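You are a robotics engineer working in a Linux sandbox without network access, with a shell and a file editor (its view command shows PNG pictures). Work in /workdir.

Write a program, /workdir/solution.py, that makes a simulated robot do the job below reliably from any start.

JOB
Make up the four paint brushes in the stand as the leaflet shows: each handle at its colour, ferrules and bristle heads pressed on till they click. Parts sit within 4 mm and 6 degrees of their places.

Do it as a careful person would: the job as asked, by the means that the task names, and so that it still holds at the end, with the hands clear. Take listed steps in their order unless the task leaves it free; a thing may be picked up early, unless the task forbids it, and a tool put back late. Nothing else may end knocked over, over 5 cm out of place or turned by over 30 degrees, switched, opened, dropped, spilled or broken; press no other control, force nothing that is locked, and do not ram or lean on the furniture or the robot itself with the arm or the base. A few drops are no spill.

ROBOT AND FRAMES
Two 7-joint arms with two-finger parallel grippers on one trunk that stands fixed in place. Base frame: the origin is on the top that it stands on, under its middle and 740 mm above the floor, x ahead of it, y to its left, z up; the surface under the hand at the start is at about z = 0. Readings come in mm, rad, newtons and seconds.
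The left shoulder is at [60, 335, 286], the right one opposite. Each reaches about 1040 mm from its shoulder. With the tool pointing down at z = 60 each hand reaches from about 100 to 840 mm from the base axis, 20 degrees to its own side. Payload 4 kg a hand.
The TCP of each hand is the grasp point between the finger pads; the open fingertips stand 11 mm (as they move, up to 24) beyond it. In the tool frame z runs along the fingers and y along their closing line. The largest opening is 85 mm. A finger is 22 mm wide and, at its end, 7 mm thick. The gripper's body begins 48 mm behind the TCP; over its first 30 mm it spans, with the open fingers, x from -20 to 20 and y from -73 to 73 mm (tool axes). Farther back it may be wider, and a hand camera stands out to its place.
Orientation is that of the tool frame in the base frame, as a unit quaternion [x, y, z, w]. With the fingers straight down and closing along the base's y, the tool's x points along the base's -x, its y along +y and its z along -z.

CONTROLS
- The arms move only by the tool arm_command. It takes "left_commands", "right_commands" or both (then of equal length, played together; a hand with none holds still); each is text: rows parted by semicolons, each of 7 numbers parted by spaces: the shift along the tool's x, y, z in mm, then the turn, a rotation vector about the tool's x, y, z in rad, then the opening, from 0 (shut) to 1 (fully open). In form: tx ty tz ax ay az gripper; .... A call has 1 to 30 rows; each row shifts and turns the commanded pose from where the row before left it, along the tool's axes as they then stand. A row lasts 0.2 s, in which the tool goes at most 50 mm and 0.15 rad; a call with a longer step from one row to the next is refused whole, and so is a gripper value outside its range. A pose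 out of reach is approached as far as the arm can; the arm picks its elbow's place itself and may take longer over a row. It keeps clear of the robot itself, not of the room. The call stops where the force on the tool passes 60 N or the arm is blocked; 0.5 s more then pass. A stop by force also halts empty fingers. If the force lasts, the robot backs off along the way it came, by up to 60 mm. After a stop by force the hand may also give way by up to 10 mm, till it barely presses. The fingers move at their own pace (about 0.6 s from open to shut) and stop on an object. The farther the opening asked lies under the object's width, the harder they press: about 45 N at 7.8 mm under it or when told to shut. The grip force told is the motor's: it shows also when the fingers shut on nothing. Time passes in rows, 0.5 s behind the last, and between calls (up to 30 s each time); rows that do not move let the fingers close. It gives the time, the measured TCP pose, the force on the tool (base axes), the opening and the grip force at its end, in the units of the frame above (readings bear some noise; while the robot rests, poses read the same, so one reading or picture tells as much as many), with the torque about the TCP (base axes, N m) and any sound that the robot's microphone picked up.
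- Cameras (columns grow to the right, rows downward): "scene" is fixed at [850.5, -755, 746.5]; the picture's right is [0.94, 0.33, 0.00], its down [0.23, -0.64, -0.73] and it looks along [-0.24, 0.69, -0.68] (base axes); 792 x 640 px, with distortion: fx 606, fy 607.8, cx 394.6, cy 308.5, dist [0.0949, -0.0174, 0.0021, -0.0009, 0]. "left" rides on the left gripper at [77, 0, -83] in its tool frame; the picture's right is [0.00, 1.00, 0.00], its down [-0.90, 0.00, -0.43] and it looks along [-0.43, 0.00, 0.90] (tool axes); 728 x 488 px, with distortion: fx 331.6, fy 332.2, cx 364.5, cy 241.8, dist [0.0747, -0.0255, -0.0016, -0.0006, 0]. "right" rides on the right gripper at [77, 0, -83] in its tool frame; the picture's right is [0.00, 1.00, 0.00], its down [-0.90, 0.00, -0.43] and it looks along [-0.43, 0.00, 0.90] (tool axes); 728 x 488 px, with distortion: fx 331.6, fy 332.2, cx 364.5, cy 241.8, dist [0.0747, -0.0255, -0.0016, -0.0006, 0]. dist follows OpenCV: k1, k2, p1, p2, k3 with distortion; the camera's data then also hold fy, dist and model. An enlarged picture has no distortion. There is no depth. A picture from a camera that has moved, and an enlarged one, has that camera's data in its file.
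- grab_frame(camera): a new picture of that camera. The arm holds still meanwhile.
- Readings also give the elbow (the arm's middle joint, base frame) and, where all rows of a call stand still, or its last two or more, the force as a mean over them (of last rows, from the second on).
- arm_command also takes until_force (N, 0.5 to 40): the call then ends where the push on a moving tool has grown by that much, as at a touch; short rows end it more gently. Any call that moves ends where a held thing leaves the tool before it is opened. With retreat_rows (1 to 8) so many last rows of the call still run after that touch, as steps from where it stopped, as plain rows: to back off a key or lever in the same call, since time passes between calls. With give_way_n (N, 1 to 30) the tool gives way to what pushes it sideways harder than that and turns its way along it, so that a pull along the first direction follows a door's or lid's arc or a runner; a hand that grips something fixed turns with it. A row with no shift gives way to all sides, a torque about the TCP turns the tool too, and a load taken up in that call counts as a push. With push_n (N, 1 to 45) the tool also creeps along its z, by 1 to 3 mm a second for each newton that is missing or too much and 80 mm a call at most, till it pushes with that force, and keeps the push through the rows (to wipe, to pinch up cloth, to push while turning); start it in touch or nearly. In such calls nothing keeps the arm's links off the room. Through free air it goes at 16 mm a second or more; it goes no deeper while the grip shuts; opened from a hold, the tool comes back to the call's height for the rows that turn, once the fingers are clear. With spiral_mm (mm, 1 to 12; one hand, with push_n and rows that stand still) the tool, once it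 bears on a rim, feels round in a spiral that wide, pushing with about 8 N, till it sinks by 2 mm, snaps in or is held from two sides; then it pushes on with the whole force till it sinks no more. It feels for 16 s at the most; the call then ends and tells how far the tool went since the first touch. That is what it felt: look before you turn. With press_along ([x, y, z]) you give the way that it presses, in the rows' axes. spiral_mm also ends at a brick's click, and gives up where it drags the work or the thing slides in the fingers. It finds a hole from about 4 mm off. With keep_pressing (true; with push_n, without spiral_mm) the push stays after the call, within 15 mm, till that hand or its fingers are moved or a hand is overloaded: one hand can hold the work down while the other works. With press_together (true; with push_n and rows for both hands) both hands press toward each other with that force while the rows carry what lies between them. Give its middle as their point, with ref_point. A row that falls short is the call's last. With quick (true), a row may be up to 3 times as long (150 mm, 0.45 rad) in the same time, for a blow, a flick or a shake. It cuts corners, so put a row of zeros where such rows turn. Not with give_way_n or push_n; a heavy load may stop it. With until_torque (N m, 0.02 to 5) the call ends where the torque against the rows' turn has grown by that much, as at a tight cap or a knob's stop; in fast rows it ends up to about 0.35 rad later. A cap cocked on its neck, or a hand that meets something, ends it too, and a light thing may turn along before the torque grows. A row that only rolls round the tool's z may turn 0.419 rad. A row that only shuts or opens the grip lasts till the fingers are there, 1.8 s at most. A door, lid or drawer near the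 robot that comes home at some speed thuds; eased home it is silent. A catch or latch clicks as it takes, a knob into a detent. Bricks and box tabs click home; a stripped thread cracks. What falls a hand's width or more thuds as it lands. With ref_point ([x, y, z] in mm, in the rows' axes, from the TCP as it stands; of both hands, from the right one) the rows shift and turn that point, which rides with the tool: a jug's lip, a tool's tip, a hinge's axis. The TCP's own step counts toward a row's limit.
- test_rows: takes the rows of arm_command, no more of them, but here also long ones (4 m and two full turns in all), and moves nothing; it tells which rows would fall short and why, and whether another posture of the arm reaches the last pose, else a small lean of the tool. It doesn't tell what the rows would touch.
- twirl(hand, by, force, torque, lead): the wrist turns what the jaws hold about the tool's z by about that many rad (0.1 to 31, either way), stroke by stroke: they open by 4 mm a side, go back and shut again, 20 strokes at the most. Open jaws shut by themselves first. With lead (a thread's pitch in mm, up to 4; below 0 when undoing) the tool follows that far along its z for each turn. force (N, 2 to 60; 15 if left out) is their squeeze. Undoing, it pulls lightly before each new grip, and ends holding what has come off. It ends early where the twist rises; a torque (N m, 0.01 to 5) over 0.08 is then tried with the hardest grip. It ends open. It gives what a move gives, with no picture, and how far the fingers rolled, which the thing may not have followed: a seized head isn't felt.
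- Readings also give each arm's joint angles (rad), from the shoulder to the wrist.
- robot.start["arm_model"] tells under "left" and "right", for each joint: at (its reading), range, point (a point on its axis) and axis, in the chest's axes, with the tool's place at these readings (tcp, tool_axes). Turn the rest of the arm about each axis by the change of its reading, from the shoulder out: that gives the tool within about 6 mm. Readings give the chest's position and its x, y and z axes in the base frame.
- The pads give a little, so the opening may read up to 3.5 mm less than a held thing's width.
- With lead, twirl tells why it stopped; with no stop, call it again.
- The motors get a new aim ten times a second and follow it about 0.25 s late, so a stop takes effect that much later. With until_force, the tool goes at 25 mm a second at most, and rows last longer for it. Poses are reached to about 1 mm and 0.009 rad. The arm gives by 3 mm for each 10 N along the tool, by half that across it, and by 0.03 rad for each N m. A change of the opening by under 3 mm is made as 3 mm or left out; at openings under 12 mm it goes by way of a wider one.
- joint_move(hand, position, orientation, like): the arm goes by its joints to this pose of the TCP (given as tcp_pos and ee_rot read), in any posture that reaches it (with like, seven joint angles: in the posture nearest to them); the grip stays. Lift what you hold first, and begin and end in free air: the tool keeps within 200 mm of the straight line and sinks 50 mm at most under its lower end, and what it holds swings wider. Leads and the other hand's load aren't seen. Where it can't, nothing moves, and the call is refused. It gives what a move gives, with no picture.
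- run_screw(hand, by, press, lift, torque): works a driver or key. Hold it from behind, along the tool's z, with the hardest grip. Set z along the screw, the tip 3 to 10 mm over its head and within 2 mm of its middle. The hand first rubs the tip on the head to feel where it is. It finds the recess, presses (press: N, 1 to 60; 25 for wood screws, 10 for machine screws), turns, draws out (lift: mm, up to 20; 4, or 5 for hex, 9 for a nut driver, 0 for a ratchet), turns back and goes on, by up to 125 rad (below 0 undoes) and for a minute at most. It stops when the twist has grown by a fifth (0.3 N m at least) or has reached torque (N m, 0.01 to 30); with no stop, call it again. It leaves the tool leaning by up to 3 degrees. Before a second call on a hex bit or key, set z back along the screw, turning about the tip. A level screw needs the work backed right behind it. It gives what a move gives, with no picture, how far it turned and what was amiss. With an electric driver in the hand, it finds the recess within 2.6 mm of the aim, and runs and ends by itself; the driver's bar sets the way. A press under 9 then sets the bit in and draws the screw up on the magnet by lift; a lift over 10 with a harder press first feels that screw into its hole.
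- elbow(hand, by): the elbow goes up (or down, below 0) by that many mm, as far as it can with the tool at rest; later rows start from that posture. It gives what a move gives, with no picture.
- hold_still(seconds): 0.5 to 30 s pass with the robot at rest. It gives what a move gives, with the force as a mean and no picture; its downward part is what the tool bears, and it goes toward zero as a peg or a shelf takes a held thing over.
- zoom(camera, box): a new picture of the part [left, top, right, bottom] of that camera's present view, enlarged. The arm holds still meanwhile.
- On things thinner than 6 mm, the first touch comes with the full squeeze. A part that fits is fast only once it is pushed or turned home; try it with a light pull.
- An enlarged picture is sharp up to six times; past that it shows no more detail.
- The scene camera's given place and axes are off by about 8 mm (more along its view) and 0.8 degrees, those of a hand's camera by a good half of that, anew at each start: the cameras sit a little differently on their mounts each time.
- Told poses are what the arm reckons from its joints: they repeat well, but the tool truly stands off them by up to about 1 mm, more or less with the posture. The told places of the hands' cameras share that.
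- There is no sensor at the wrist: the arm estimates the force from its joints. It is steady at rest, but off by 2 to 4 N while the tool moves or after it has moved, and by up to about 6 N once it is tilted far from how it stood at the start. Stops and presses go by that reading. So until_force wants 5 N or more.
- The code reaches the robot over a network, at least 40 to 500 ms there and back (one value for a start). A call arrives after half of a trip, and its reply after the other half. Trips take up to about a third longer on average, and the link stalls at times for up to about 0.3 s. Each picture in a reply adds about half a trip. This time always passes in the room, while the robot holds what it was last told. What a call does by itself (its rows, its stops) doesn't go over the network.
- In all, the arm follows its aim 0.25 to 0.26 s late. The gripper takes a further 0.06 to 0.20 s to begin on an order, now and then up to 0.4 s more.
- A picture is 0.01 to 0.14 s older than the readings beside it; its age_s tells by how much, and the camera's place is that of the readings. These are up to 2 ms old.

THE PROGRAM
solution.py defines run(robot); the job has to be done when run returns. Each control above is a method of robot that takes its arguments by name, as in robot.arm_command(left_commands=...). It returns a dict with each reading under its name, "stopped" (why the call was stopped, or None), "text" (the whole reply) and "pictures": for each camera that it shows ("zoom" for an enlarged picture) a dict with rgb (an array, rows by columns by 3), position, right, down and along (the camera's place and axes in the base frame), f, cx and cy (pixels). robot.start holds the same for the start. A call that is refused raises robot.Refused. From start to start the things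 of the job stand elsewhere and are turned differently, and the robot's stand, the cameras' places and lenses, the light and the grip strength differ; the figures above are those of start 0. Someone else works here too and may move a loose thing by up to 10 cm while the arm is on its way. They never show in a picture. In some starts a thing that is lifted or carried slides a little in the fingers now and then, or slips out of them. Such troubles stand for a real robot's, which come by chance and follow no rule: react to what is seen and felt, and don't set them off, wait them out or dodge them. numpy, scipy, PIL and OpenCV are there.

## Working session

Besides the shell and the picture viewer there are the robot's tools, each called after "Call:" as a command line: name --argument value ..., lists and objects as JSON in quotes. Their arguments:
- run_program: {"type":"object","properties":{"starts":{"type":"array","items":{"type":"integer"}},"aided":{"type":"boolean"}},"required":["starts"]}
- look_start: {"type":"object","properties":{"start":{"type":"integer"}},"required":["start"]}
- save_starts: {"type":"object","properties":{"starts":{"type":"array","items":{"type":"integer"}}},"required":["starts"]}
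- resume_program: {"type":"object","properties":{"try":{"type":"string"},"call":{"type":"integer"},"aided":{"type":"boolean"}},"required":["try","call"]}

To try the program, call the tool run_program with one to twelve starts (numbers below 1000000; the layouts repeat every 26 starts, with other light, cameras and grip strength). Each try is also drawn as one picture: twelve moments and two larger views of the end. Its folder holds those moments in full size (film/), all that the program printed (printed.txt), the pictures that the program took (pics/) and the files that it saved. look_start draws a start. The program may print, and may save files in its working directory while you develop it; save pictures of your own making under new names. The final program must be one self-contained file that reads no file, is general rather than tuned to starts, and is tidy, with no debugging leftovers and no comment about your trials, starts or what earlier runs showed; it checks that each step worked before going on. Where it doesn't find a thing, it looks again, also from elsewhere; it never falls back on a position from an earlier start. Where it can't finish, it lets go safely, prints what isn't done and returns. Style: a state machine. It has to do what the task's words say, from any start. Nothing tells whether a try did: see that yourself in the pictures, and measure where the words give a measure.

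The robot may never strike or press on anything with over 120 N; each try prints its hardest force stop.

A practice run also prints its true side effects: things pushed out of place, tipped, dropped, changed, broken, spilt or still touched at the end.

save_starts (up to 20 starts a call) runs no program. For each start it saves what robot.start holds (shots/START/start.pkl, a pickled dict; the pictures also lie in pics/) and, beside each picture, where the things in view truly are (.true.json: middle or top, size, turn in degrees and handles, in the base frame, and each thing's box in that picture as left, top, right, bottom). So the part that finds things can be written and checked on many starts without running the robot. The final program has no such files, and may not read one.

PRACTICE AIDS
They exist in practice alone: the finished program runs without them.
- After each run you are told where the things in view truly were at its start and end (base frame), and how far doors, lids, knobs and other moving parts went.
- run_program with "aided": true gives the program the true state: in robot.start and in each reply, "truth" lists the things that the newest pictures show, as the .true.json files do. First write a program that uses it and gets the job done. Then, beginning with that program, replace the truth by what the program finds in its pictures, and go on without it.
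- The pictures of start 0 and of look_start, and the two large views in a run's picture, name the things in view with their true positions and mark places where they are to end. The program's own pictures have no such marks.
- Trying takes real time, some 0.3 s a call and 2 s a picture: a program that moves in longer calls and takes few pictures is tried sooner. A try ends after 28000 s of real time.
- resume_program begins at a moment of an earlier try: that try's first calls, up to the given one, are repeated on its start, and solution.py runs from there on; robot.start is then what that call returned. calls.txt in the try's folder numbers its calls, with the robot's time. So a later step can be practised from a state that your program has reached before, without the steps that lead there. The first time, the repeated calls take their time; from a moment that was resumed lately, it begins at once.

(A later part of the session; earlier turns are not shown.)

```bash
cd /workdir && grep -h "sight" runs/036_*/log.txt; grep -v "hardest press" runs/036_start1021/log.txt | grep -n "orange\|SKIP\|SURVEY" | cut -c1-190 | head -60
```

```text
!!! sight [0.3 0. ] [ 0.1  0.  -0. ] [0.1 0. ]
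!!! sight [0.3 0. ] [ 0.2  0.  -0. ] [0.2 0. ]
!!! sight [0.5 0. ] [ 0.2  0.1 -0. ] [0.2 0. ]
!!! sight [0.4 0. ] [ 0.2  0.1 -0. ] [0.2 0. ]
!!! sight [0.1 0. ] [-0.1 -0.2  0.2] [0.3 0.1]
!!! sight [0.2 0.1] [-0.1 -0.2  0.2] [0.3 0.1]
!!! sight [0.2 0.1] [-0.1 -0.2  0.2] [0.3 0.1]
!!! sight [0.2 0.1] [-0.1 -0.2  0.2] [0.3 0.1]
!!! sight [0.3 0. ] [-0.2 -0.2  0.2] [0.3 0.1]
!!! sight [0.1 0.1] [-0.2 -0.2  0.2] [0.3 0.1]
!!! sight [0.2 0.1] [-0.2 -0.2  0.2] [0.3 0.1]
!!! sight [0.1 0.1] [-0.1 -0.2  0.2] [0.3 0.1]
!!! sight [0.1 0.1] [-0.1 -0.2  0.2] [0.3 0.1]
!!! sight [0.4 0. ] [ 0.2 -0.1  0. ] [0.3 0. ]
!!! sight [0.2 0. ] [ 0.1 -0.   0. ] [0.1 0. ]
!!! sight [0.1 0. ] [0. 0. 0.] [0.1 0. ]
!!! sight [0.1 0.1] [0. 0. 0.] [0.1 0. ]
!!! sight [0.1 0.1] [0. 0. 0.] [0.1 0. ]
11:== SURVEY None None real 68 cpu 5 clock 101 call 54 rss 236
24:   fit 14 found orange handle merit 0.72 share 0.68 firm 0.58 col 0.90 seen 1205 at [  -1.5 -255.1   17.3] err [-0.3 -0.2  0.2] tilt 89.8/90 
26:== APPROACH orange handle left real 88 cpu 12 clock 120 call 65 rss 236
27:   fit 15 track orange handle merit 0.60 share 0.61 firm 0.54 col 0.66 seen 820 at [  -1.7 -254.9   17.4] err [-0.5 -0.   0.3] tilt 89.8/90 
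28:== PICK orange handle left real 96 cpu 12 clock 135 call 70 rss 236
29:!!! PICK: the left hand met something 12 mm short of the orange handle
30:== RECOVER orange handle left real 99 cpu 12 clock 138 call 72 rss 236
31:   fit 16 track orange handle merit 0.15 share 0.16 firm 0.08 col 0.22 seen 801 at [  -4.2 -252.3   17.3] err [  8.3 -25.6   0.2] tilt 89.9/90 
32:   fit 17 found orange handle merit 0.63 share 0.63 firm 0.52 col 0.73 seen 724 at [ -13.3 -226.1   17.2] err [-0.8  0.5  0.1] tilt 89.8/90 
33:== CHOOSE orange handle left real 120 cpu 30 clock 139 call 77 rss 236
82:== APPROACH orange handle right real 289 cpu 41 clock 311 call 168 rss 236
83:   fit 30 track orange handle merit 0.53 share 0.57 firm 0.42 col 0.59 seen 615 at [ -13.4 -226.    17.3] err [-0.9  0.6  0.2] tilt 89.8/90 
84:   fit 31 found orange handle merit 0.55 share 0.62 firm 0.43 col 0.61 seen 594 at [ -13.4 -226.1   17.2] err [-0.9  0.5  0.1] tilt 89.6/90 
85:== CHOOSE orange handle right real 318 cpu 56 clock 319 call 175 rss 236
86:== APPROACH orange handle right real 318 cpu 56 clock 319 call 175 rss 236
87:   fit 32 track orange handle merit 0.52 share 0.58 firm 0.42 col 0.57 seen 608 at [ -13.4 -226.1   17.3] err [-0.8  0.6  0.3] tilt 89.7/90 
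88:== CHOOSE orange handle right real 334 cpu 63 clock 335 call 180 rss 236
89:== SURVEY orange handle right real 334 cpu 63 clock 335 call 180 rss 236
90:   fit 33 found orange handle merit 0.73 share 0.69 firm 0.58 col 0.93 seen 928 at [ -13.5 -226.5   17.4] err [-0.9  0.2  0.3] tilt 89.5/90 
91:== CHOOSE orange handle right real 355 cpu 64 clock 366 call 194 rss 236
92:== APPROACH orange handle right real 356 cpu 64 clock 366 call 194 rss 236
93:   fit 34 track orange handle merit 0.51 share 0.57 firm 0.42 col 0.55 seen 615 at [ -13.5 -226.1   17.4] err [-0.9  0.6  0.3] tilt 89.7/90 
94:== CHOOSE orange handle right real 370 cpu 74 clock 372 call 200 rss 236
95:== SURVEY orange handle right real 370 cpu 74 clock 372 call 200 rss 236
97:   fit 36 found orange handle merit 0.69 share 0.76 firm 0.38 col 0.93 seen 894 at [ -13.1 -226.4   17.6] err [-0.5  0.3  0.5] tilt 89.6/90 
98:== CHOOSE orange handle right real 418 cpu 95 clock 409 call 218 rss 279
99:== APPROACH orange handle right real 419 cpu 96 clock 409 call 218 rss 279
100:   fit 37 track orange handle merit 0.52 share 0.58 firm 0.42 col 0.57 seen 607 at [ -13.1 -226.    17.3] err [-0.6  0.7  0.2] tilt 89.7/90 
101:== CHOOSE orange handle right real 446 cpu 108 clock 436 call 224 rss 279
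122:== SURVEY red handle right real 522 cpu 111 clock 516 call 266 rss 279
123:   fit 43 found orange handle merit 0.73 share 0.69 firm 0.56 col 0.93 seen 922 at [ -14.  -226.6   17.3] err [-1.4  0.1  0.2] tilt 89.5/90 
125:== APPROACH orange handle right real 542 cpu 113 clock 543 call 281 rss 279
126:   fit 44 track orange handle merit 0.52 share 0.57 firm 0.43 col 0.57 seen 616 at [ -13.4 -226.2   17.4] err [-0.9  0.5  0.3] tilt 89.7/90 
127:== CHOOSE orange handle right real 568 cpu 126 clock 549 call 287 rss 279
128:== SURVEY orange handle right real 568 cpu 126 clock 549 call 287 rss 279
130:   fit 46 found orange handle merit 0.70 share 0.76 firm 0.42 col 0.93 seen 901 at [ -13.1 -226.3   17.6] err [-0.5  0.4  0.5] tilt 89.6/90 
131:== CHOOSE orange handle right real 622 cpu 149 clock 589 call 305 rss 290
132:== APPROACH orange handle right real 622 cpu 149 clock 589 call 305 rss 290
133:   fit 47 track orange handle merit 0.53 share 0.58 firm 0.44 col 0.58 seen 608 at [ -13.4 -226.    17.3] err [-0.9  0.6  0.2] tilt 89.7/90 
134:   fit 48 found orange handle merit 0.56 share 0.62 firm 0.43 col 0.63 seen 587 at [ -13.4 -226.2   17.2] err [-0.8  0.5  0.1] tilt 89.6/90 
135:== CHOOSE orange handle right real 652 cpu 162 clock 616 call 311 rss 290
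136:== APPROACH orange handle right real 652 cpu 162 clock 616 call 311 rss 290
137:   fit 49 track orange handle merit 0.55 share 0.58 firm 0.43 col 0.62 seen 616 at [ -13.3 -226.2   17.3] err [-0.7  0.4  0.2] tilt 89.7/90 
138:== CHOOSE orange handle right real 673 cpu 172 clock 633 call 318 rss 290
139:== SURVEY orange handle right real 673 cpu 172 clock 633 call 318 rss 290
141:   fit 51 found orange handle merit 0.72 share 0.70 firm 0.53 col 0.91 seen 1270 at [ -13.4 -226.3   17.4] err [-0.9  0.4  0.3] tilt 89.7/90 
142:== CHOOSE orange handle right real 701 cpu 174 clock 676 call 338 rss 290
143:== APPROACH orange handle right real 702 cpu 174 clock 676 call 338 rss 290
144:   fit 52 track orange handle merit 0.54 share 0.57 firm 0.45 col 0.60 seen 616 at [ -13.3 -226.    17.2] err [-0.7  0.6  0.2] tilt 89.8/90 
145:== CHOOSE orange handle right real 732 cpu 193 clock 682 call 344 rss 290
146:== SURVEY orange handle right real 732 cpu 193 clock 682 call 344 rss 290
149:   fit 54 found orange handle merit 0.70 share 0.75 firm 0.65 col 0.71 seen 1108 at [ -12.9 -226.    17.6] err [-0.3  0.6  0.5] tilt 89.6/90 
150:== CHOOSE orange handle right real 813 cpu 231 clock 740 call 367 rss 292
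151:== APPROACH orange handle right real 813 cpu 231 clock 740 call 367 rss 292
152:   fit 55 track orange handle merit 0.53 share 0.58 firm 0.44 col 0.57 seen 607 at [ -13.4 -226.2   17.3] err [-0.9  0.4  0.2] tilt 89.7/90 
153:== CHOOSE orange handle right real 850 cpu 242 clock 775 call 373 rss 292
154:== SURVEY orange handle right real 850 cpu 242 clock 775 call 373 rss 292
156:   fit 57 found orange handle merit 0.71 share 0.70 firm 0.52 col 0.92 seen 948 at [ -12.9 -226.3   17.4] err [-0.3  0.4  0.3] tilt 89.6/90 
157:== CHOOSE orange handle right real 874 cpu 245 clock 809 call 387 rss 292
158:== APPROACH orange handle right real 874 cpu 245 clock 809 call 387 rss 292
```

View /workdir/runs/036_start1021/film.png

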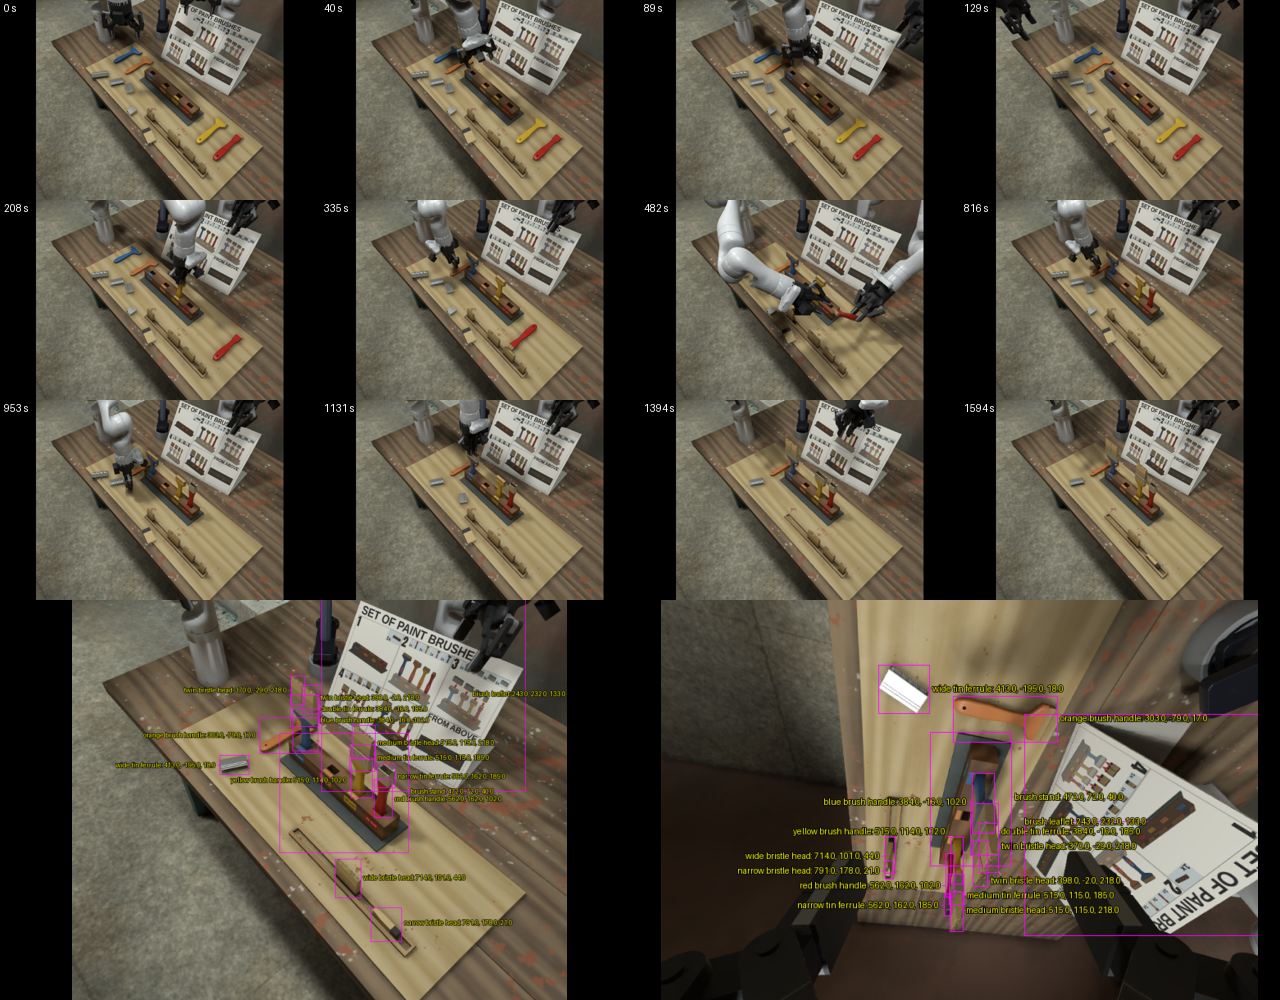

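View /workdir/runs/036_start1080/film.png

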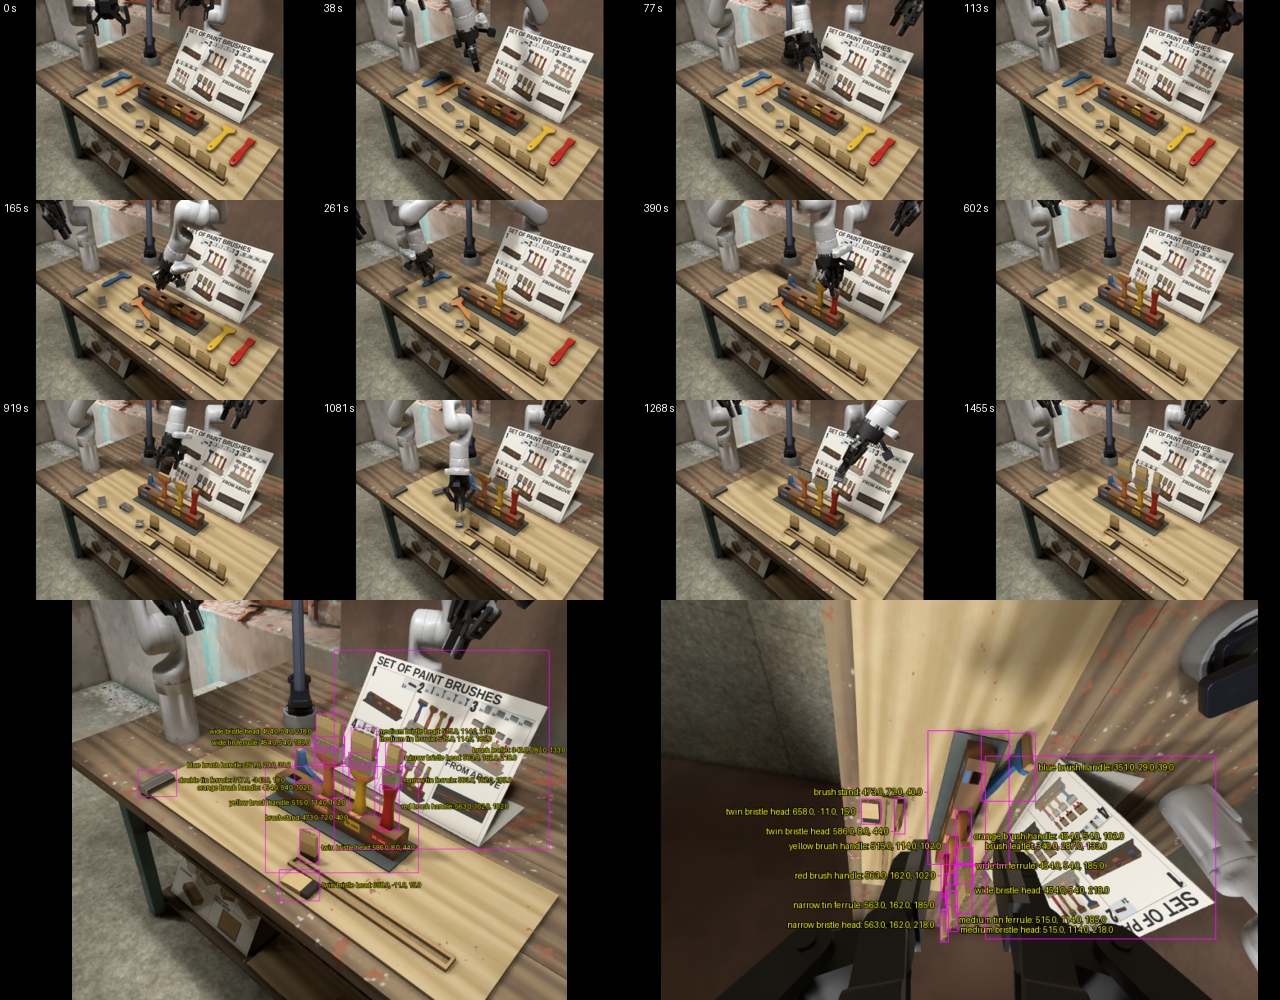

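```bash
cd /workdir; grep -v "hardest press" runs/036_start1021/log.txt | sed -n '24,40p;78,104p' | cut -c1-190; grep -n "MERIT" src/c_vision.py | head; cat dev/lab.py | head -70
```

```text
   fit 14 found orange handle merit 0.72 share 0.68 firm 0.58 col 0.90 seen 1205 at [  -1.5 -255.1   17.3] err [-0.3 -0.2  0.2] tilt 89.8/90 
== CHOOSE None None real 87 cpu 12 clock 120 call 65 rss 236
== APPROACH orange handle left real 88 cpu 12 clock 120 call 65 rss 236
   fit 15 track orange handle merit 0.60 share 0.61 firm 0.54 col 0.66 seen 820 at [  -1.7 -254.9   17.4] err [-0.5 -0.   0.3] tilt 89.8/90 
== PICK orange handle left real 96 cpu 12 clock 135 call 70 rss 236
!!! PICK: the left hand met something 12 mm short of the orange handle
== RECOVER orange handle left real 99 cpu 12 clock 138 call 72 rss 236
   fit 16 track orange handle merit 0.15 share 0.16 firm 0.08 col 0.22 seen 801 at [  -4.2 -252.3   17.3] err [  8.3 -25.6   0.2] tilt 89.9/90 
   fit 17 found orange handle merit 0.63 share 0.63 firm 0.52 col 0.73 seen 724 at [ -13.3 -226.1   17.2] err [-0.8  0.5  0.1] tilt 89.8/90 
== CHOOSE orange handle left real 120 cpu 30 clock 139 call 77 rss 236
== APPROACH yellow handle left real 121 cpu 30 clock 139 call 77 rss 236
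   fit 18 track yellow handle merit 0.67 share 0.66 firm 0.54 col 0.80 seen 490 at [ -2.2 254.7  17. ] err [-0.8 -0.2  0.1] tilt 89.8/90 
== PICK yellow handle left real 133 cpu 30 clock 164 call 80 rss 236
== CARRY yellow handle left real 138 cpu 30 clock 170 call 84 rss 236
== HAND_OVER yellow handle left real 138 cpu 30 clock 170 call 84 rss 236
   fit 19 grip yellow handle merit 0.53 share 0.69 firm 0.47 col 0.43 seen 387 at [ 90.1 241.6 150.1] err [-0.5  0.6  0.2] tilt 44.7/45 
== CARRY yellow handle right real 162 cpu 32 clock 191 call 96 rss 236
!!! HAND_OVER: the red handle slipped out of the left hand
== RECOVER red handle left real 286 cpu 41 clock 309 call 163 rss 236
   fit 29 found red handle merit 0.73 share 0.68 firm 0.59 col 0.91 seen 644 at [ 41.5 251.2  16.9] err [ 0.4 -0.9  0.1] tilt 89.8/90 
== CHOOSE red handle left real 289 cpu 41 clock 311 call 168 rss 236
== APPROACH orange handle right real 289 cpu 41 clock 311 call 168 rss 236
   fit 30 track orange handle merit 0.53 share 0.57 firm 0.42 col 0.59 seen 615 at [ -13.4 -226.    17.3] err [-0.9  0.6  0.2] tilt 89.8/90 
   fit 31 found orange handle merit 0.55 share 0.62 firm 0.43 col 0.61 seen 594 at [ -13.4 -226.1   17.2] err [-0.9  0.5  0.1] tilt 89.6/90 
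== CHOOSE orange handle right real 318 cpu 56 clock 319 call 175 rss 236
== APPROACH orange handle right real 318 cpu 56 clock 319 call 175 rss 236
   fit 32 track orange handle merit 0.52 share 0.58 firm 0.42 col 0.57 seen 608 at [ -13.4 -226.1   17.3] err [-0.8  0.6  0.3] tilt 89.7/90 
== CHOOSE orange handle right real 334 cpu 63 clock 335 call 180 rss 236
== SURVEY orange handle right real 334 cpu 63 clock 335 call 180 rss 236
   fit 33 found orange handle merit 0.73 share 0.69 firm 0.58 col 0.93 seen 928 at [ -13.5 -226.5   17.4] err [-0.9  0.2  0.3] tilt 89.5/90 
== CHOOSE orange handle right real 355 cpu 64 clock 366 call 194 rss 236
== APPROACH orange handle right real 356 cpu 64 clock 366 call 194 rss 236
   fit 34 track orange handle merit 0.51 share 0.57 firm 0.42 col 0.55 seen 615 at [ -13.5 -226.1   17.4] err [-0.9  0.6  0.3] tilt 89.7/90 
== CHOOSE orange handle right real 370 cpu 74 clock 372 call 200 rss 236
== SURVEY orange handle right real 370 cpu 74 clock 372 call 200 rss 236
   fit 35 leaflet brush stand merit 0.81 share 0.84 firm 0.61 col 0.98 seen 1291 at [-182.   -34.7   41. ] err [-181.8  -34.3    1. ] tilt 0.6/0 
   fit 36 found orange handle merit 0.69 share 0.76 firm 0.38 col 0.93 seen 894 at [ -13.1 -226.4   17.6] err [-0.5  0.3  0.5] tilt 89.6/90 
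== CHOOSE orange handle right real 418 cpu 95 clock 409 call 218 rss 279
== APPROACH orange handle right real 419 cpu 96 clock 409 call 218 rss 279
   fit 37 track orange handle merit 0.52 share 0.58 firm 0.42 col 0.57 seen 607 at [ -13.1 -226.    17.3] err [-0.6  0.7  0.2] tilt 89.7/90 
== CHOOSE orange handle right real 446 cpu 108 clock 436 call 224 rss 279
== APPROACH red handle left real 447 cpu 108 clock 436 call 224 rss 279
   fit 38 track red handle merit 0.72 share 0.69 firm 0.60 col 0.87 seen 612 at [ 40.7 251.6  17.1] err [-0.3 -0.6  0.2] tilt 90.0/90 
== PICK red handle left real 460 cpu 109 clock 459 call 230 rss 279
293:POOR_MERIT, FAIR_MERIT, SURE_MERIT = 0.41, 0.55, 0.71
327:    if best.merit < SURE_MERIT:
364:            if rival.merit > FAIR_MERIT and vacant(rival.shape, rival.pose, claims):
366:        sure[:] = [claim for claim in claims if claim.merit > SURE_MERIT]
415:    fits = [found for found in fits if found.merit > SURE_MERIT and found.seen > 600]
import sys,pickle,time,glob,json
sys.path.insert(0,'/workdir')
for f in ('a_geometry','b_shapes','c_vision','d_arm','e_bench','f_planner'): exec(compile(open(f'/workdir/src/{f}.py').read(),f,'exec'))
from mont import mont
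np.set_printoptions(precision=2,suppress=True,linewidth=200)
def told(p): return pose(np.column_stack([p['right'],p['down'],p['along']]),p['position'])
def ortho_fix(T):
    T=T.copy();T[:3,:3]=Rotation.from_matrix(T[:3,:3]).as_matrix();return T
def st(T):
    s=to_step(T);return np.r_[s[:3],np.degrees(s[3:])]
def draw(view,items,scale=1,crop=None):
    im=cv2.resize(view.rgb[...,::-1],None,fx=scale,fy=scale,interpolation=cv2.INTER_CUBIC)
    allp=[]
    for shape,T,col in items:
        e=visible_edges(shape,T,view)[0]
        a=(view.project(moved(T,e['middle']-e['half']*.6))[0]+.5)*scale-.5;b=(view.project(moved(T,e['middle']+e['half']*.6))[0]+.5)*scale-.5
        allp.append(a)
        for p,q in zip(a,b): cv2.line(im,tuple((p*16).round().astype(int)),tuple((q*16).round().astype(int)),col,1,cv2.LINE_AA,4)
    if crop:
        p=np.concatenate(allp)
        if len(p):
            c=(p.min(0)+p.max(0))/2;h=np.ptp(p,axis=0).max()*.62+8
            im=cv2.warpAffine(im,np.array([[1,0,h-c[0]],[0,1,h-c[1]]]).round(),(int(2*h),int(2*h)))
        im=cv2.resize(im,(crop,crop),interpolation=cv2.INTER_AREA)
    return im
def load(s):
    d=pickle.load(open(f'/workdir/runs/011_start{s}/data.pkl','rb'))
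    for x in d['data']:
        bl=Boxes.of()
        for n,(T,e,o) in x['arms'].items(): bl+=(finger_boxes(round(o)) if n==x['cam'] else hand_boxes(o)).at(T)
        x['view']=View(x['pic'],ortho_fix(told(x['pic'])),bl)
    t=[t for t in d['truth'] if t['name']=='brush stand'][0]
    d['B']=shift(*t['centre'][:2])@turn(Z,t['yaw']-90)
    return d
def solve_dims(make,P,free,obs,reach,width,sig=3.0):
    """obs: list of [key,pose,views,slack]; one Gauss-Newton step over dims with poses marginalised."""
    A=np.eye(len(free))/sig**2;b=np.zeros(len(free));cache={};back=[];tot=[0,0]
    for o in obs:
        key,T,views,slack=o
        if key not in cache:
            S=make(P,key);D=[]
            for k in free:
                Q=dict(P);Q[k]+=1e-5;D.append((make(Q,key).edges['middle']-S.edges['middle'])/1e-5)
            cache[key]=S,np.stack(D,2)
        S,D=cache[key]
        sm=[x for v in views if (x:=edge_samples(S,T,T,v,reach))]
        if not sm: continue
        w,J,tg,sg,ch=map(np.concatenate,zip(*sm))
        r=tg[:,BINS];h=w*sg[:,BINS]*np.exp(-.5*(r/width)**2);tot[0]+=h.sum();tot[1]+=w.sum();h=h/4/width**2
        K=np.einsum('ni,nik->nk',J[:,:3],D[ch])
        H=J.T@(J*h[:,None])+np.diag(slack**-2.);C=J.T@(K*h[:,None]);g=J.T@(h*r)
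        A+=K.T@(K*h[:,None])-C.T@inv(H)@C;b+=K.T@(h*r)-C.T@inv(H)@g;back.append((o,H,C,g))
    d=np.linalg.solve(A,b)
    for k,x in zip(free,d): P[k]+=x
    for o,H,C,g in back: o[1]=o[1]@from_step(inv(H)@(g-C@d))
    return tot[0]/tot[1],np.sqrt(np.diag(inv(A)))
def loadcal(s):
    d=load(s);c=pickle.load(open('/workdir/dev/cal.pkl','rb'))[s];d['B']=c['B']
    for x in d['data']: x['view'].pose=x['view'].pose@c[x['cam']]
    return d
def loadfull(s):
    d=loadcal(s);B=d['B'];tint={}
    for x in d['data']:
        v=x['view']
        if x['tag'] in('cal','stand'):
            p=moved(B,[(u,w,9) for u in(-75,65,90) for w in range(-200,201,20)]);p=p[v.shows(p)]
            tint.setdefault(x['cam'],[]).append(np.median(v.sample(v.project(p)[0],2),0))
    for x in d['data']:
        v=x['view'];x['view']=View(x['pic'],v.pose,v.blockers+(STAND.body+RACK).at(B).grown(-1),np.median(tint[x['cam']],0))
    return d
```

```bash
cd /workdir && grep -h "test drop" runs/036_start1021/log.txt runs/036_start1080/log.txt; grep -v "hardest press" runs/036_start1021/log.txt | grep -A40 "narrow head slipped" | cut -c1-170; grep -v "hardest press" runs/036_start1080/log.txt | grep "blue" | cut -c1-170 | head -40
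```

```text
!!! test drop red handle [ 29.5 239.4 147.7]
!!! test drop medium ferrule [122.3 -84.6 125. ]
!!! test drop double ferrule [ 112.8 -154.6  166.6]
!!! test drop orange handle [ 34.5 -36.8 165.6]
!!! test drop blue handle [-33.1 -49.9 319.3]
!!! test drop narrow ferrule [ 19.7 242.  243.6]
!!! PICK: the narrow head slipped out of the left hand
== RECOVER narrow head left real 1622 cpu 389 clock 1459 call 724 rss 292
   fit 102 found narrow head merit 0.71 share 0.79 firm 0.60 col 0.74 seen 153 at [150.2 300.8  21.2] err [0.3 0.4 0.4] tilt 90.0/90 
== CHOOSE narrow head left real 1625 cpu 390 clock 1462 call 729 rss 292
== SURVEY narrow head left real 1625 cpu 390 clock 1462 call 729 rss 292
== CHOOSE narrow head left real 1639 cpu 390 clock 1482 call 742 rss 292
== SURVEY narrow head left real 1639 cpu 390 clock 1482 call 742 rss 292
   fit 103 leaflet brush stand merit 0.79 share 0.82 firm 0.56 col 0.98 seen 1291 at [-182.   -34.7   41. ] err [-181.8  -34.3    1. ] tilt 0.6/0 
== CHOOSE narrow head left real 1656 cpu 391 clock 1507 call 758 rss 292
== SURVEY narrow head left real 1657 cpu 391 clock 1507 call 758 rss 292
   fit 104 leaflet brush stand merit 0.79 share 0.82 firm 0.56 col 0.98 seen 1291 at [-182.   -34.7   41. ] err [-181.8  -34.3    1. ] tilt 0.6/0 
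   elbow 19.04 [  4.1 -44.9  15.9] [0.6 0.3]
== CHOOSE narrow head left real 1677 cpu 392 clock 1538 call 777 rss 292
== SURVEY narrow head left real 1678 cpu 392 clock 1538 call 777 rss 292
   fit 105 leaflet brush stand merit 0.79 share 0.82 firm 0.56 col 0.98 seen 1291 at [-182.   -34.6   41.1] err [-181.7  -34.3    1.1] tilt 0.6/0 
== CHOOSE narrow head left real 1700 cpu 393 clock 1571 call 797 rss 292
== SURVEY narrow head left real 1700 cpu 393 clock 1571 call 797 rss 292
   fit 106 leaflet brush stand merit 0.79 share 0.82 firm 0.56 col 0.98 seen 1291 at [-182.   -34.7   41. ] err [-181.8  -34.3    1. ] tilt 0.6/0 
== CHOOSE narrow head left real 1713 cpu 394 clock 1591 call 809 rss 292
== SKIP narrow head left real 1713 cpu 394 clock 1591 call 809 rss 292
== CHOOSE narrow head left real 1713 cpu 394 clock 1591 call 809 rss 292
== FINAL_CHECK narrow head left real 1713 cpu 394 clock 1591 call 809 rss 292
!!! sight [0.4 0. ] [ 0.2  0.1 -0. ] [0.2 0. ]
   fit 107 seated first twin head merit 0.71 share 0.81 firm 0.67 col 0.65 seen 431 at [  -0.7 -143.6  217.6] err [-0.1  0.3 -0.4] tilt 0.4/0 
   fit 108 seated second twin head merit 0.67 share 0.78 firm 0.60 col 0.64 seen 376 at [   0.2 -105.9  217.1] err [ 0.1 -1.  -0.9] tilt 0.3/0 
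   fit 109 seated medium head merit 0.68 share 0.74 firm 0.63 col 0.67 seen 527 at [  0.2  60.8 217.5] err [ 0.5  0.3 -0.5] tilt 0.4/1 
!!! Not home: orange handle, wide ferrule, wide head, narrow head
   fit 11 found blue handle merit 0.76 share 0.69 firm 0.62 col 0.97 seen 1253 at [  -2.1 -361.1   17. ] err [ 0.5 -1.  -0.6] tilt 89.7/90 
== APPROACH blue handle left real 226 cpu 49 clock 246 call 120 rss 253
   fit 24 track blue handle merit 0.67 share 0.58 firm 0.56 col 0.87 seen 829 at [  -2.3 -360.7   17.5] err [ 0.4 -0.5 -0.1] tilt 89.9/90 
== PICK blue handle left real 233 cpu 49 clock 258 call 125 rss 253
== CARRY blue handle left real 238 cpu 49 clock 265 call 129 rss 253
== HAND_OVER blue handle left real 238 cpu 49 clock 265 call 129 rss 253
   fit 25 grip blue handle merit 0.53 share 0.58 firm 0.50 col 0.52 seen 534 at [ 89.2 240.5 145.3] err [-1.3  1.  -0.5] tilt 54.3/54 
== CARRY blue handle right real 271 cpu 54 clock 291 call 141 rss 253
== ALIGN blue handle right real 271 cpu 54 clock 291 call 141 rss 253
!!! test drop blue handle [-33.1 -49.9 319.3]
!!! ALIGN: the blue handle slipped out of the right hand
== RECOVER blue handle right real 284 cpu 54 clock 302 call 146 rss 253
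   fit 26 found blue handle merit 0.67 share 0.68 firm 0.58 col 0.76 seen 581 at [ -55.7 -116.2   39.3] err [ 0.3  0.6 -0.1] tilt 81.4/80 
== CHOOSE blue handle right real 319 cpu 77 clock 305 call 151 rss 253
== APPROACH blue handle right real 480 cpu 83 clock 463 call 237 rss 253
   fit 39 track blue handle merit 0.47 share 0.53 firm 0.43 col 0.46 seen 567 at [ -55.3 -115.6   40.7] err [0.6 1.2 1.3] tilt 81.0/80 
== CHOOSE blue handle right real 515 cpu 106 clock 482 call 247 rss 253
== SURVEY blue handle right real 515 cpu 106 clock 482 call 247 rss 253
   fit 40 found blue handle merit 0.60 share 0.65 firm 0.55 col 0.60 seen 813 at [ -55.7 -116.9   39.1] err [ 0.3 -0.1 -0.3] tilt 80.6/80 
== CHOOSE blue handle right real 588 cpu 142 clock 533 call 261 rss 256
== APPROACH blue handle right real 589 cpu 143 clock 533 call 261 rss 256
   fit 41 track blue handle merit 0.49 share 0.53 firm 0.46 col 0.48 seen 560 at [ -56.1 -115.1   40.8] err [-0.1  1.7  1.4] tilt 80.6/80 
== CHOOSE blue handle right real 643 cpu 167 clock 571 call 268 rss 256
== SURVEY blue handle right real 643 cpu 167 clock 571 call 268 rss 256
== CHOOSE blue handle right real 710 cpu 200 clock 628 call 286 rss 281
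== SURVEY blue handle right real 710 cpu 200 clock 628 call 286 rss 281
   fit 44 found blue handle merit 0.56 share 0.67 firm 0.56 col 0.62 seen 852 at [ -55.9 -116.9   39.2] err [ 0.1 -0.1 -0.2] tilt 81.0/80 
== CHOOSE blue handle right real 801 cpu 249 clock 689 call 304 rss 281
== APPROACH blue handle right real 802 cpu 250 clock 689 call 304 rss 281
   fit 45 track blue handle merit 0.48 share 0.54 firm 0.43 col 0.45 seen 551 at [ -55.5 -116.1   40.4] err [0.5 0.7 1. ] tilt 81.0/80 
== CHOOSE blue handle right real 858 cpu 275 clock 726 call 310 rss 281
== SURVEY blue handle right real 858 cpu 275 clock 726 call 310 rss 281
   fit 47 found blue handle merit 0.65 share 0.68 firm 0.55 col 0.72 seen 801 at [ -55.6 -116.4   39.3] err [ 0.4  0.4 -0.1] tilt 80.7/80 
== CHOOSE blue handle right real 951 cpu 317 clock 794 call 332 rss 282
== APPROACH blue handle right real 952 cpu 318 clock 794 call 332 rss 282
   fit 48 track blue handle merit 0.47 share 0.52 firm 0.42 col 0.47 seen 569 at [ -55.7 -115.9   40.3] err [0.3 0.9 0.9] tilt 81.0/80 
== CHOOSE blue handle right real 997 cpu 341 clock 832 call 339 rss 282
== SURVEY blue handle right real 997 cpu 341 clock 832 call 339 rss 282
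   fit 50 found blue handle merit 0.60 share 0.64 firm 0.55 col 0.62 seen 819 at [ -55.8 -117.    39.1] err [ 0.2 -0.2 -0.3] tilt 80.6/80 
== CHOOSE blue handle right real 1069 cpu 382 clock 882 call 353 rss 282
```

```bash
cd /workdir && sed -n 255,335p src/c_vision.py; grep -n "RACK\|^HEAD\|^FERRULE\|^HANDLE" -A2 src/b_shapes.py | head -60; grep -n "def head_shape" -A22 src/b_shapes.py; grep -n "class Kind" -A22 src/b_shapes.py; sed -n 70,140p dev/lab.py
```

```text
    scores = np.zeros((len(seeds), len(turned)))
    for tile in np.unique(tiles):
        inside = tiles == tile
        if inside.sum() < 3:
            continue
        middle = seeds[inside].mean(0)
        ends, layers, weights = templates(shape, shift(*middle) @ turned, view)
        offsets = np.rint(ends - view.project(middle)[0]).astype(int)
        row = (1, view.size[0])
        cells = (pixels[inside] @ row)[:, None, None] + (offsets @ row + layers * view.size.prod())
        scores[inside] = np.einsum("syp,yp->sy", view.sketch.take(cells, mode="clip"), weights)
    found = []
    while len(found) < count and scores.max(initial=0) > 0.45:
        seed, yaw = np.unravel_index(scores.argmax(), scores.shape)
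        found.append((scores[seed, yaw], shift(*seeds[seed]) @ turned[yaw]))
        scores[norm(seeds - seeds[seed], axis=1) < 15] = 0
    return found


def fit_tumbled(shape, guess, views):
    """Fit a part that lies near the guess at any slant: a swarm of poses closes in on the views' sketches."""
    random, middle = np.random.default_rng(0), shift(z=shape.height / 2)
    places = (guess @ middle)[None]
    views = [view for view in views if view.shows(shape.body.at(guess).corners(3)).mean() > 0.5]
    for size in np.geomspace(1, 0.06, 8) if views else ():
        steps = random.normal(size=(900, 6)) * size * spread(10, 24)
        moves = np.tile(np.eye(4), (len(steps), 1, 1))
        moves[:, :3, :3], moves[:, :3, 3] = Rotation.from_rotvec(steps[:, 3:]).as_matrix(), steps[:, :3]
        places = np.r_[places, random.choice(places, len(moves)) @ moves]
        scores = np.zeros(len(places))
        for view in views:
            pixels, layers, weights = templates(shape, places @ inv(middle), view)
            pixels = np.clip(np.rint(pixels), 0, view.size - 1).astype(int)
            scores += (view.sketch[layers, pixels[..., 1], pixels[..., 0]] * weights).sum(1)
        places = places[np.argsort(-scores)[:30]]
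    return replace(fit(shape, places[0] @ inv(middle), views, spread(3, 6), 5), discount=0.08)


POOR_MERIT, FAIR_MERIT, SURE_MERIT = 0.41, 0.55, 0.71


def resting_poses(shape, place, ground):
    """The poses close to this one in which the shape lies still on the ground, a function for heights."""
    middle = moved(place, shape.height / 2 * Z)
    up = max((*place[:3, :3].T, *-place[:3, :3].T), key=lambda axis: axis[2])
    level = turn_onto(up, Z) @ shift(*-middle) @ place
    points = moved(level, shape.body.corners(9))
    supports = ground(points + middle)
    flat = np.r_[Z, points[:, 2].min() - np.percentile(supports, 30, method="lower")]
    planes = np.vstack([ConvexHull(np.c_[points[:, :2], supports - points[:, 2]]).equations, flat])
    planes = planes[planes[:, 2] > 0.75]
    balances = np.array([(0, 0), (4, 0), (-4, 0), (0, 4), (0, -4)])
    heights = -(balances @ planes[:, :2].T + planes[:, 3]) / planes[:, 2]
    heights[:, -1] = np.inf
    planes = np.vstack([planes[heights.argmin(1)], flat])
    distinct = [plane for k, plane in enumerate(planes)
                if (norm((planes[:k] - plane) * (25, 25, 0, 1), axis=1) > 1.5).all()]
    return [shift(*middle[:2], -plane[3] / plane[2]) @ turn_onto(Z, plane[:3]) @ level for plane in distinct]


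def resting_slack(place, along, about, height, tilt):
    upright = np.arange(3) == np.abs(place[2, :3]).argmax()
    return spread(np.where(upright, height, along), np.where(upright, about, tilt))


def fit_resting(shape, guess, views, ground, reach=8):
    """Fit a loose part: as it would rest on the ground, or else, at a discount, leaning on something."""
    fits = []
    for place in resting_poses(shape, guess, ground):
        play = (0.3, 0.3) if np.abs(place[2, :3]).max() > 0.999 else (1.0, 2.0)
        fits.append(fit(shape, place, views, resting_slack(place, reach / 2, reach, *play), reach))
    best = max(fits, key=lambda found: found.merit)
    if best.merit < SURE_MERIT:
        leaning = replace(fit(shape, guess, views, spread(4, 9), reach), discount=0.05)
        best = max(best, leaning, key=lambda found: found.merit)
    return best


def search(shapes, views, ground, allowed, known):
    """Find one loose part for each entry of `shapes`, outside the known boxes; returns the fits of those that show."""
    views = [view.behind(known.grown(1)) for view in views]
197:RACK = Boxes.of((134, 142.3, 12, 373, 0, 19), (157.7, 166, 12, 373, 0, 19),
198-                (134, 166, 12, 20, 0, 19), (134, 166, 365, 373, 0, 19))
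199-TABLE = Boxes.of((-630, 255, -780, 780, -60, 0))
--
225:HANDLE = Kind(16.8, 163.0, 20.0, 50.0, 4.0, (135,), (46, 34, 22), 0.4)
226:FERRULE = Kind(16.9, 34.0, 148.0, 15.0, 7.5, (13, 20), (15, 8, 23), 0.42)
227:HEAD = Kind(12.5, 67.0, 15.0, 19.0, 16.0, (25, 31), (24, 11, 35, 46, 56), 0.5)
228-
229-
177:def head_shape(width):
178-    edges = loft((0, width - 3.1, 8.2), (4.9, width, 12.5), (18, width, 12.5), (47, width, 12.4), (66, width, 6.9),
179-                 marked=18)
180-    xs = np.linspace(-0.38, 0.38, 4) * width
181-    spots = np.r_[on_faces(xs, 6.2, (11, 15), "plug", "plug side"),
182-                  on_faces(xs, 6.2, (24, 42), "bristle", "bristle side"),
183-                  patches([(x, 4.9, 56) for x in xs], Y + 0.3 * Z, "bristle", "bristle side"),
184-                  patches([(x, -4.9, 56) for x in xs], 0.3 * Z - Y, "bristle", "bristle side"),
185-                  patches([(width / 2, 0, z) for z in (8, 14)], X, "plug", "plug side"),
186-                  patches([(width / 2, 0, z) for z in (26, 46)], X, "bristle", "bristle side")]
187-    rests = [Rest(lying(12.5), (0, 6.2, 11), "plug", FULL_TURN),
188-             Rest(STANDING, (0, 4.9, 56), "bristle side", FULL_TURN),
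189-             Rest(on_edge(width), (width / 2, 0, 11), "plug", FULL_TURN)]
190-    body = Boxes.of((-width / 2, width / 2, -6.25, 6.25, 0, 50), (-width / 2, width / 2, -4.5, 4.5, 50, 68))
191-    return Shape(edges, spots, Boxes.of(), body, rests)
192-
193-
194-# The fixed things, in the board's frame, which is the stand's too; only the robot's pieces are in its own.
195-STAND, LEAFLET = stand_shape(), leaflet_shape()
196-BOARD = Boxes.of((-115, 215, -430, 430, -20, BOARD_TOP))
197-RACK = Boxes.of((134, 142.3, 12, 373, 0, 19), (157.7, 166, 12, 373, 0, 19),
198-                (134, 166, 12, 20, 0, 19), (134, 166, 365, 373, 0, 19))
199-TABLE = Boxes.of((-630, 255, -780, 780, -60, 0))
207:class Kind:
208-    """How a kind of part is held and seated; but for the thickness, all lengths run along its axis.
209-
210-    seat: its lower end above its carrier's. depth: how far it overlaps its carrier.
211-    entered: the height over its seat below which it is past the rim.
212-    top_holds: the fingertips' heights for seating it. side_holds: where to take it by its sides.
213-    least_merit: below it, a fit of the part in the fingers is not believed.
214-    """
215-    thickness: float
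216-    length: float
217-    seat: float
218-    depth: float
219-    entered: float
220-    top_holds: tuple
221-    side_holds: tuple
222-    least_merit: float
223-
224-
225-HANDLE = Kind(16.8, 163.0, 20.0, 50.0, 4.0, (135,), (46, 34, 22), 0.4)
226-FERRULE = Kind(16.9, 34.0, 148.0, 15.0, 7.5, (13, 20), (15, 8, 23), 0.42)
227-HEAD = Kind(12.5, 67.0, 15.0, 19.0, 16.0, (25, 31), (24, 11, 35, 46, 56), 0.5)
228-
229-
    return d
def mkground(B):
    def ground(p):
        G=BOARD+RACK+STAND.body;q=moved(inv(B),p)
        return ((abs(q[:,None,:2]-G.middles[:,:2])<G.halves[:,:2]).all(2)*(G.middles+G.halves)[:,2]).max(1)
    def allowed(p):
        q=moved(inv(B),p);return (abs(q[:,0]-70)<200)&(abs(q[:,1])<520)
    return ground,allowed
def dev_reply(*a): pass
def dev_fit(*a): pass
def dev_picture(*a): pass
def truth_bench(s):
    class R: start=pickle.load(open(f'/workdir/shots/{s}/start.pkl','rb'))
    b=Bench(R);th={}
    for f in glob.glob(f'/workdir/shots/{s}/pics/*.true.json'):
        for t in json.load(open(f))['things']: th[t['name'],tuple(t['centre'])]=t
    th=list(th.values());t=[t for t in th if t['name']=='brush stand'][0]
    b.board=b.stand=shift(*t['centre'][:2])@turn(Z,t['yaw']-90)
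    for p in b.parts:
        c=[t for t in th if all(w in t['name'] for w in p.name.split()[-2:])]
        if not c: continue
        t=c[0];th.remove(t);h=p.shape.height/2
        T=shift(*t['centre'])@turn(Z,t['yaw']+180*(p.kind is HANDLE))@turn(X,t['tilt'])@shift(z=-h)
        p.pose=min(resting_poses(p.shape,T,b.ground),key=lambda T:abs(p.shape.body.at(T).corners()[:,2].max()-t['foot_top_z'][1]))
    return b
class DEV: pics=0
def dev_log(*a): print(*a)
def loadfit(run,n):
    d=pickle.load(open(f'/workdir/runs/{run}/fits/{n:03d}.pkl','rb'));V=[]
    for v in d['views']:
        rgb=cv2.imread(sorted(glob.glob(f'/workdir/runs/{run}/pics/*_zoom.png'),key=lambda f:int(f.split('/')[-1].split('_')[0]))[v['n']-1])[...,::-1].copy()
        V.append(View(dict(rgb=rgb,f=v['f'],cx=v['c'][0],cy=v['c'][1]),v['pose'],Boxes(*v['bl']),v['tint'],v['doubt']))
    d['V']=V;return d
def fit_bench(run,n):
    d=pickle.load(open(f'/workdir/runs/{run}/fits/{n:03d}.pkl','rb'))
    class R: start=pickle.load(open(f'/workdir/shots/{int(run.split("start")[1])%26}/start.pkl','rb'))
    b=Bench(R);b.board=d['B'];b.stand=d['stand'];b.calibrated=True
    for p,(n,T,s) in zip(b.parts,d['parts']): p.pose=T;p.seated=s
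    b.N={p.name:p for p in b.parts}
    for a in b.arms:
        a.tool,a.joints,a.opening,a.grip,l=d['arms'][a.name];a.load=b.N.get(l);a.elbow=a.chain.forward(a.joints)[1]
    return b
```

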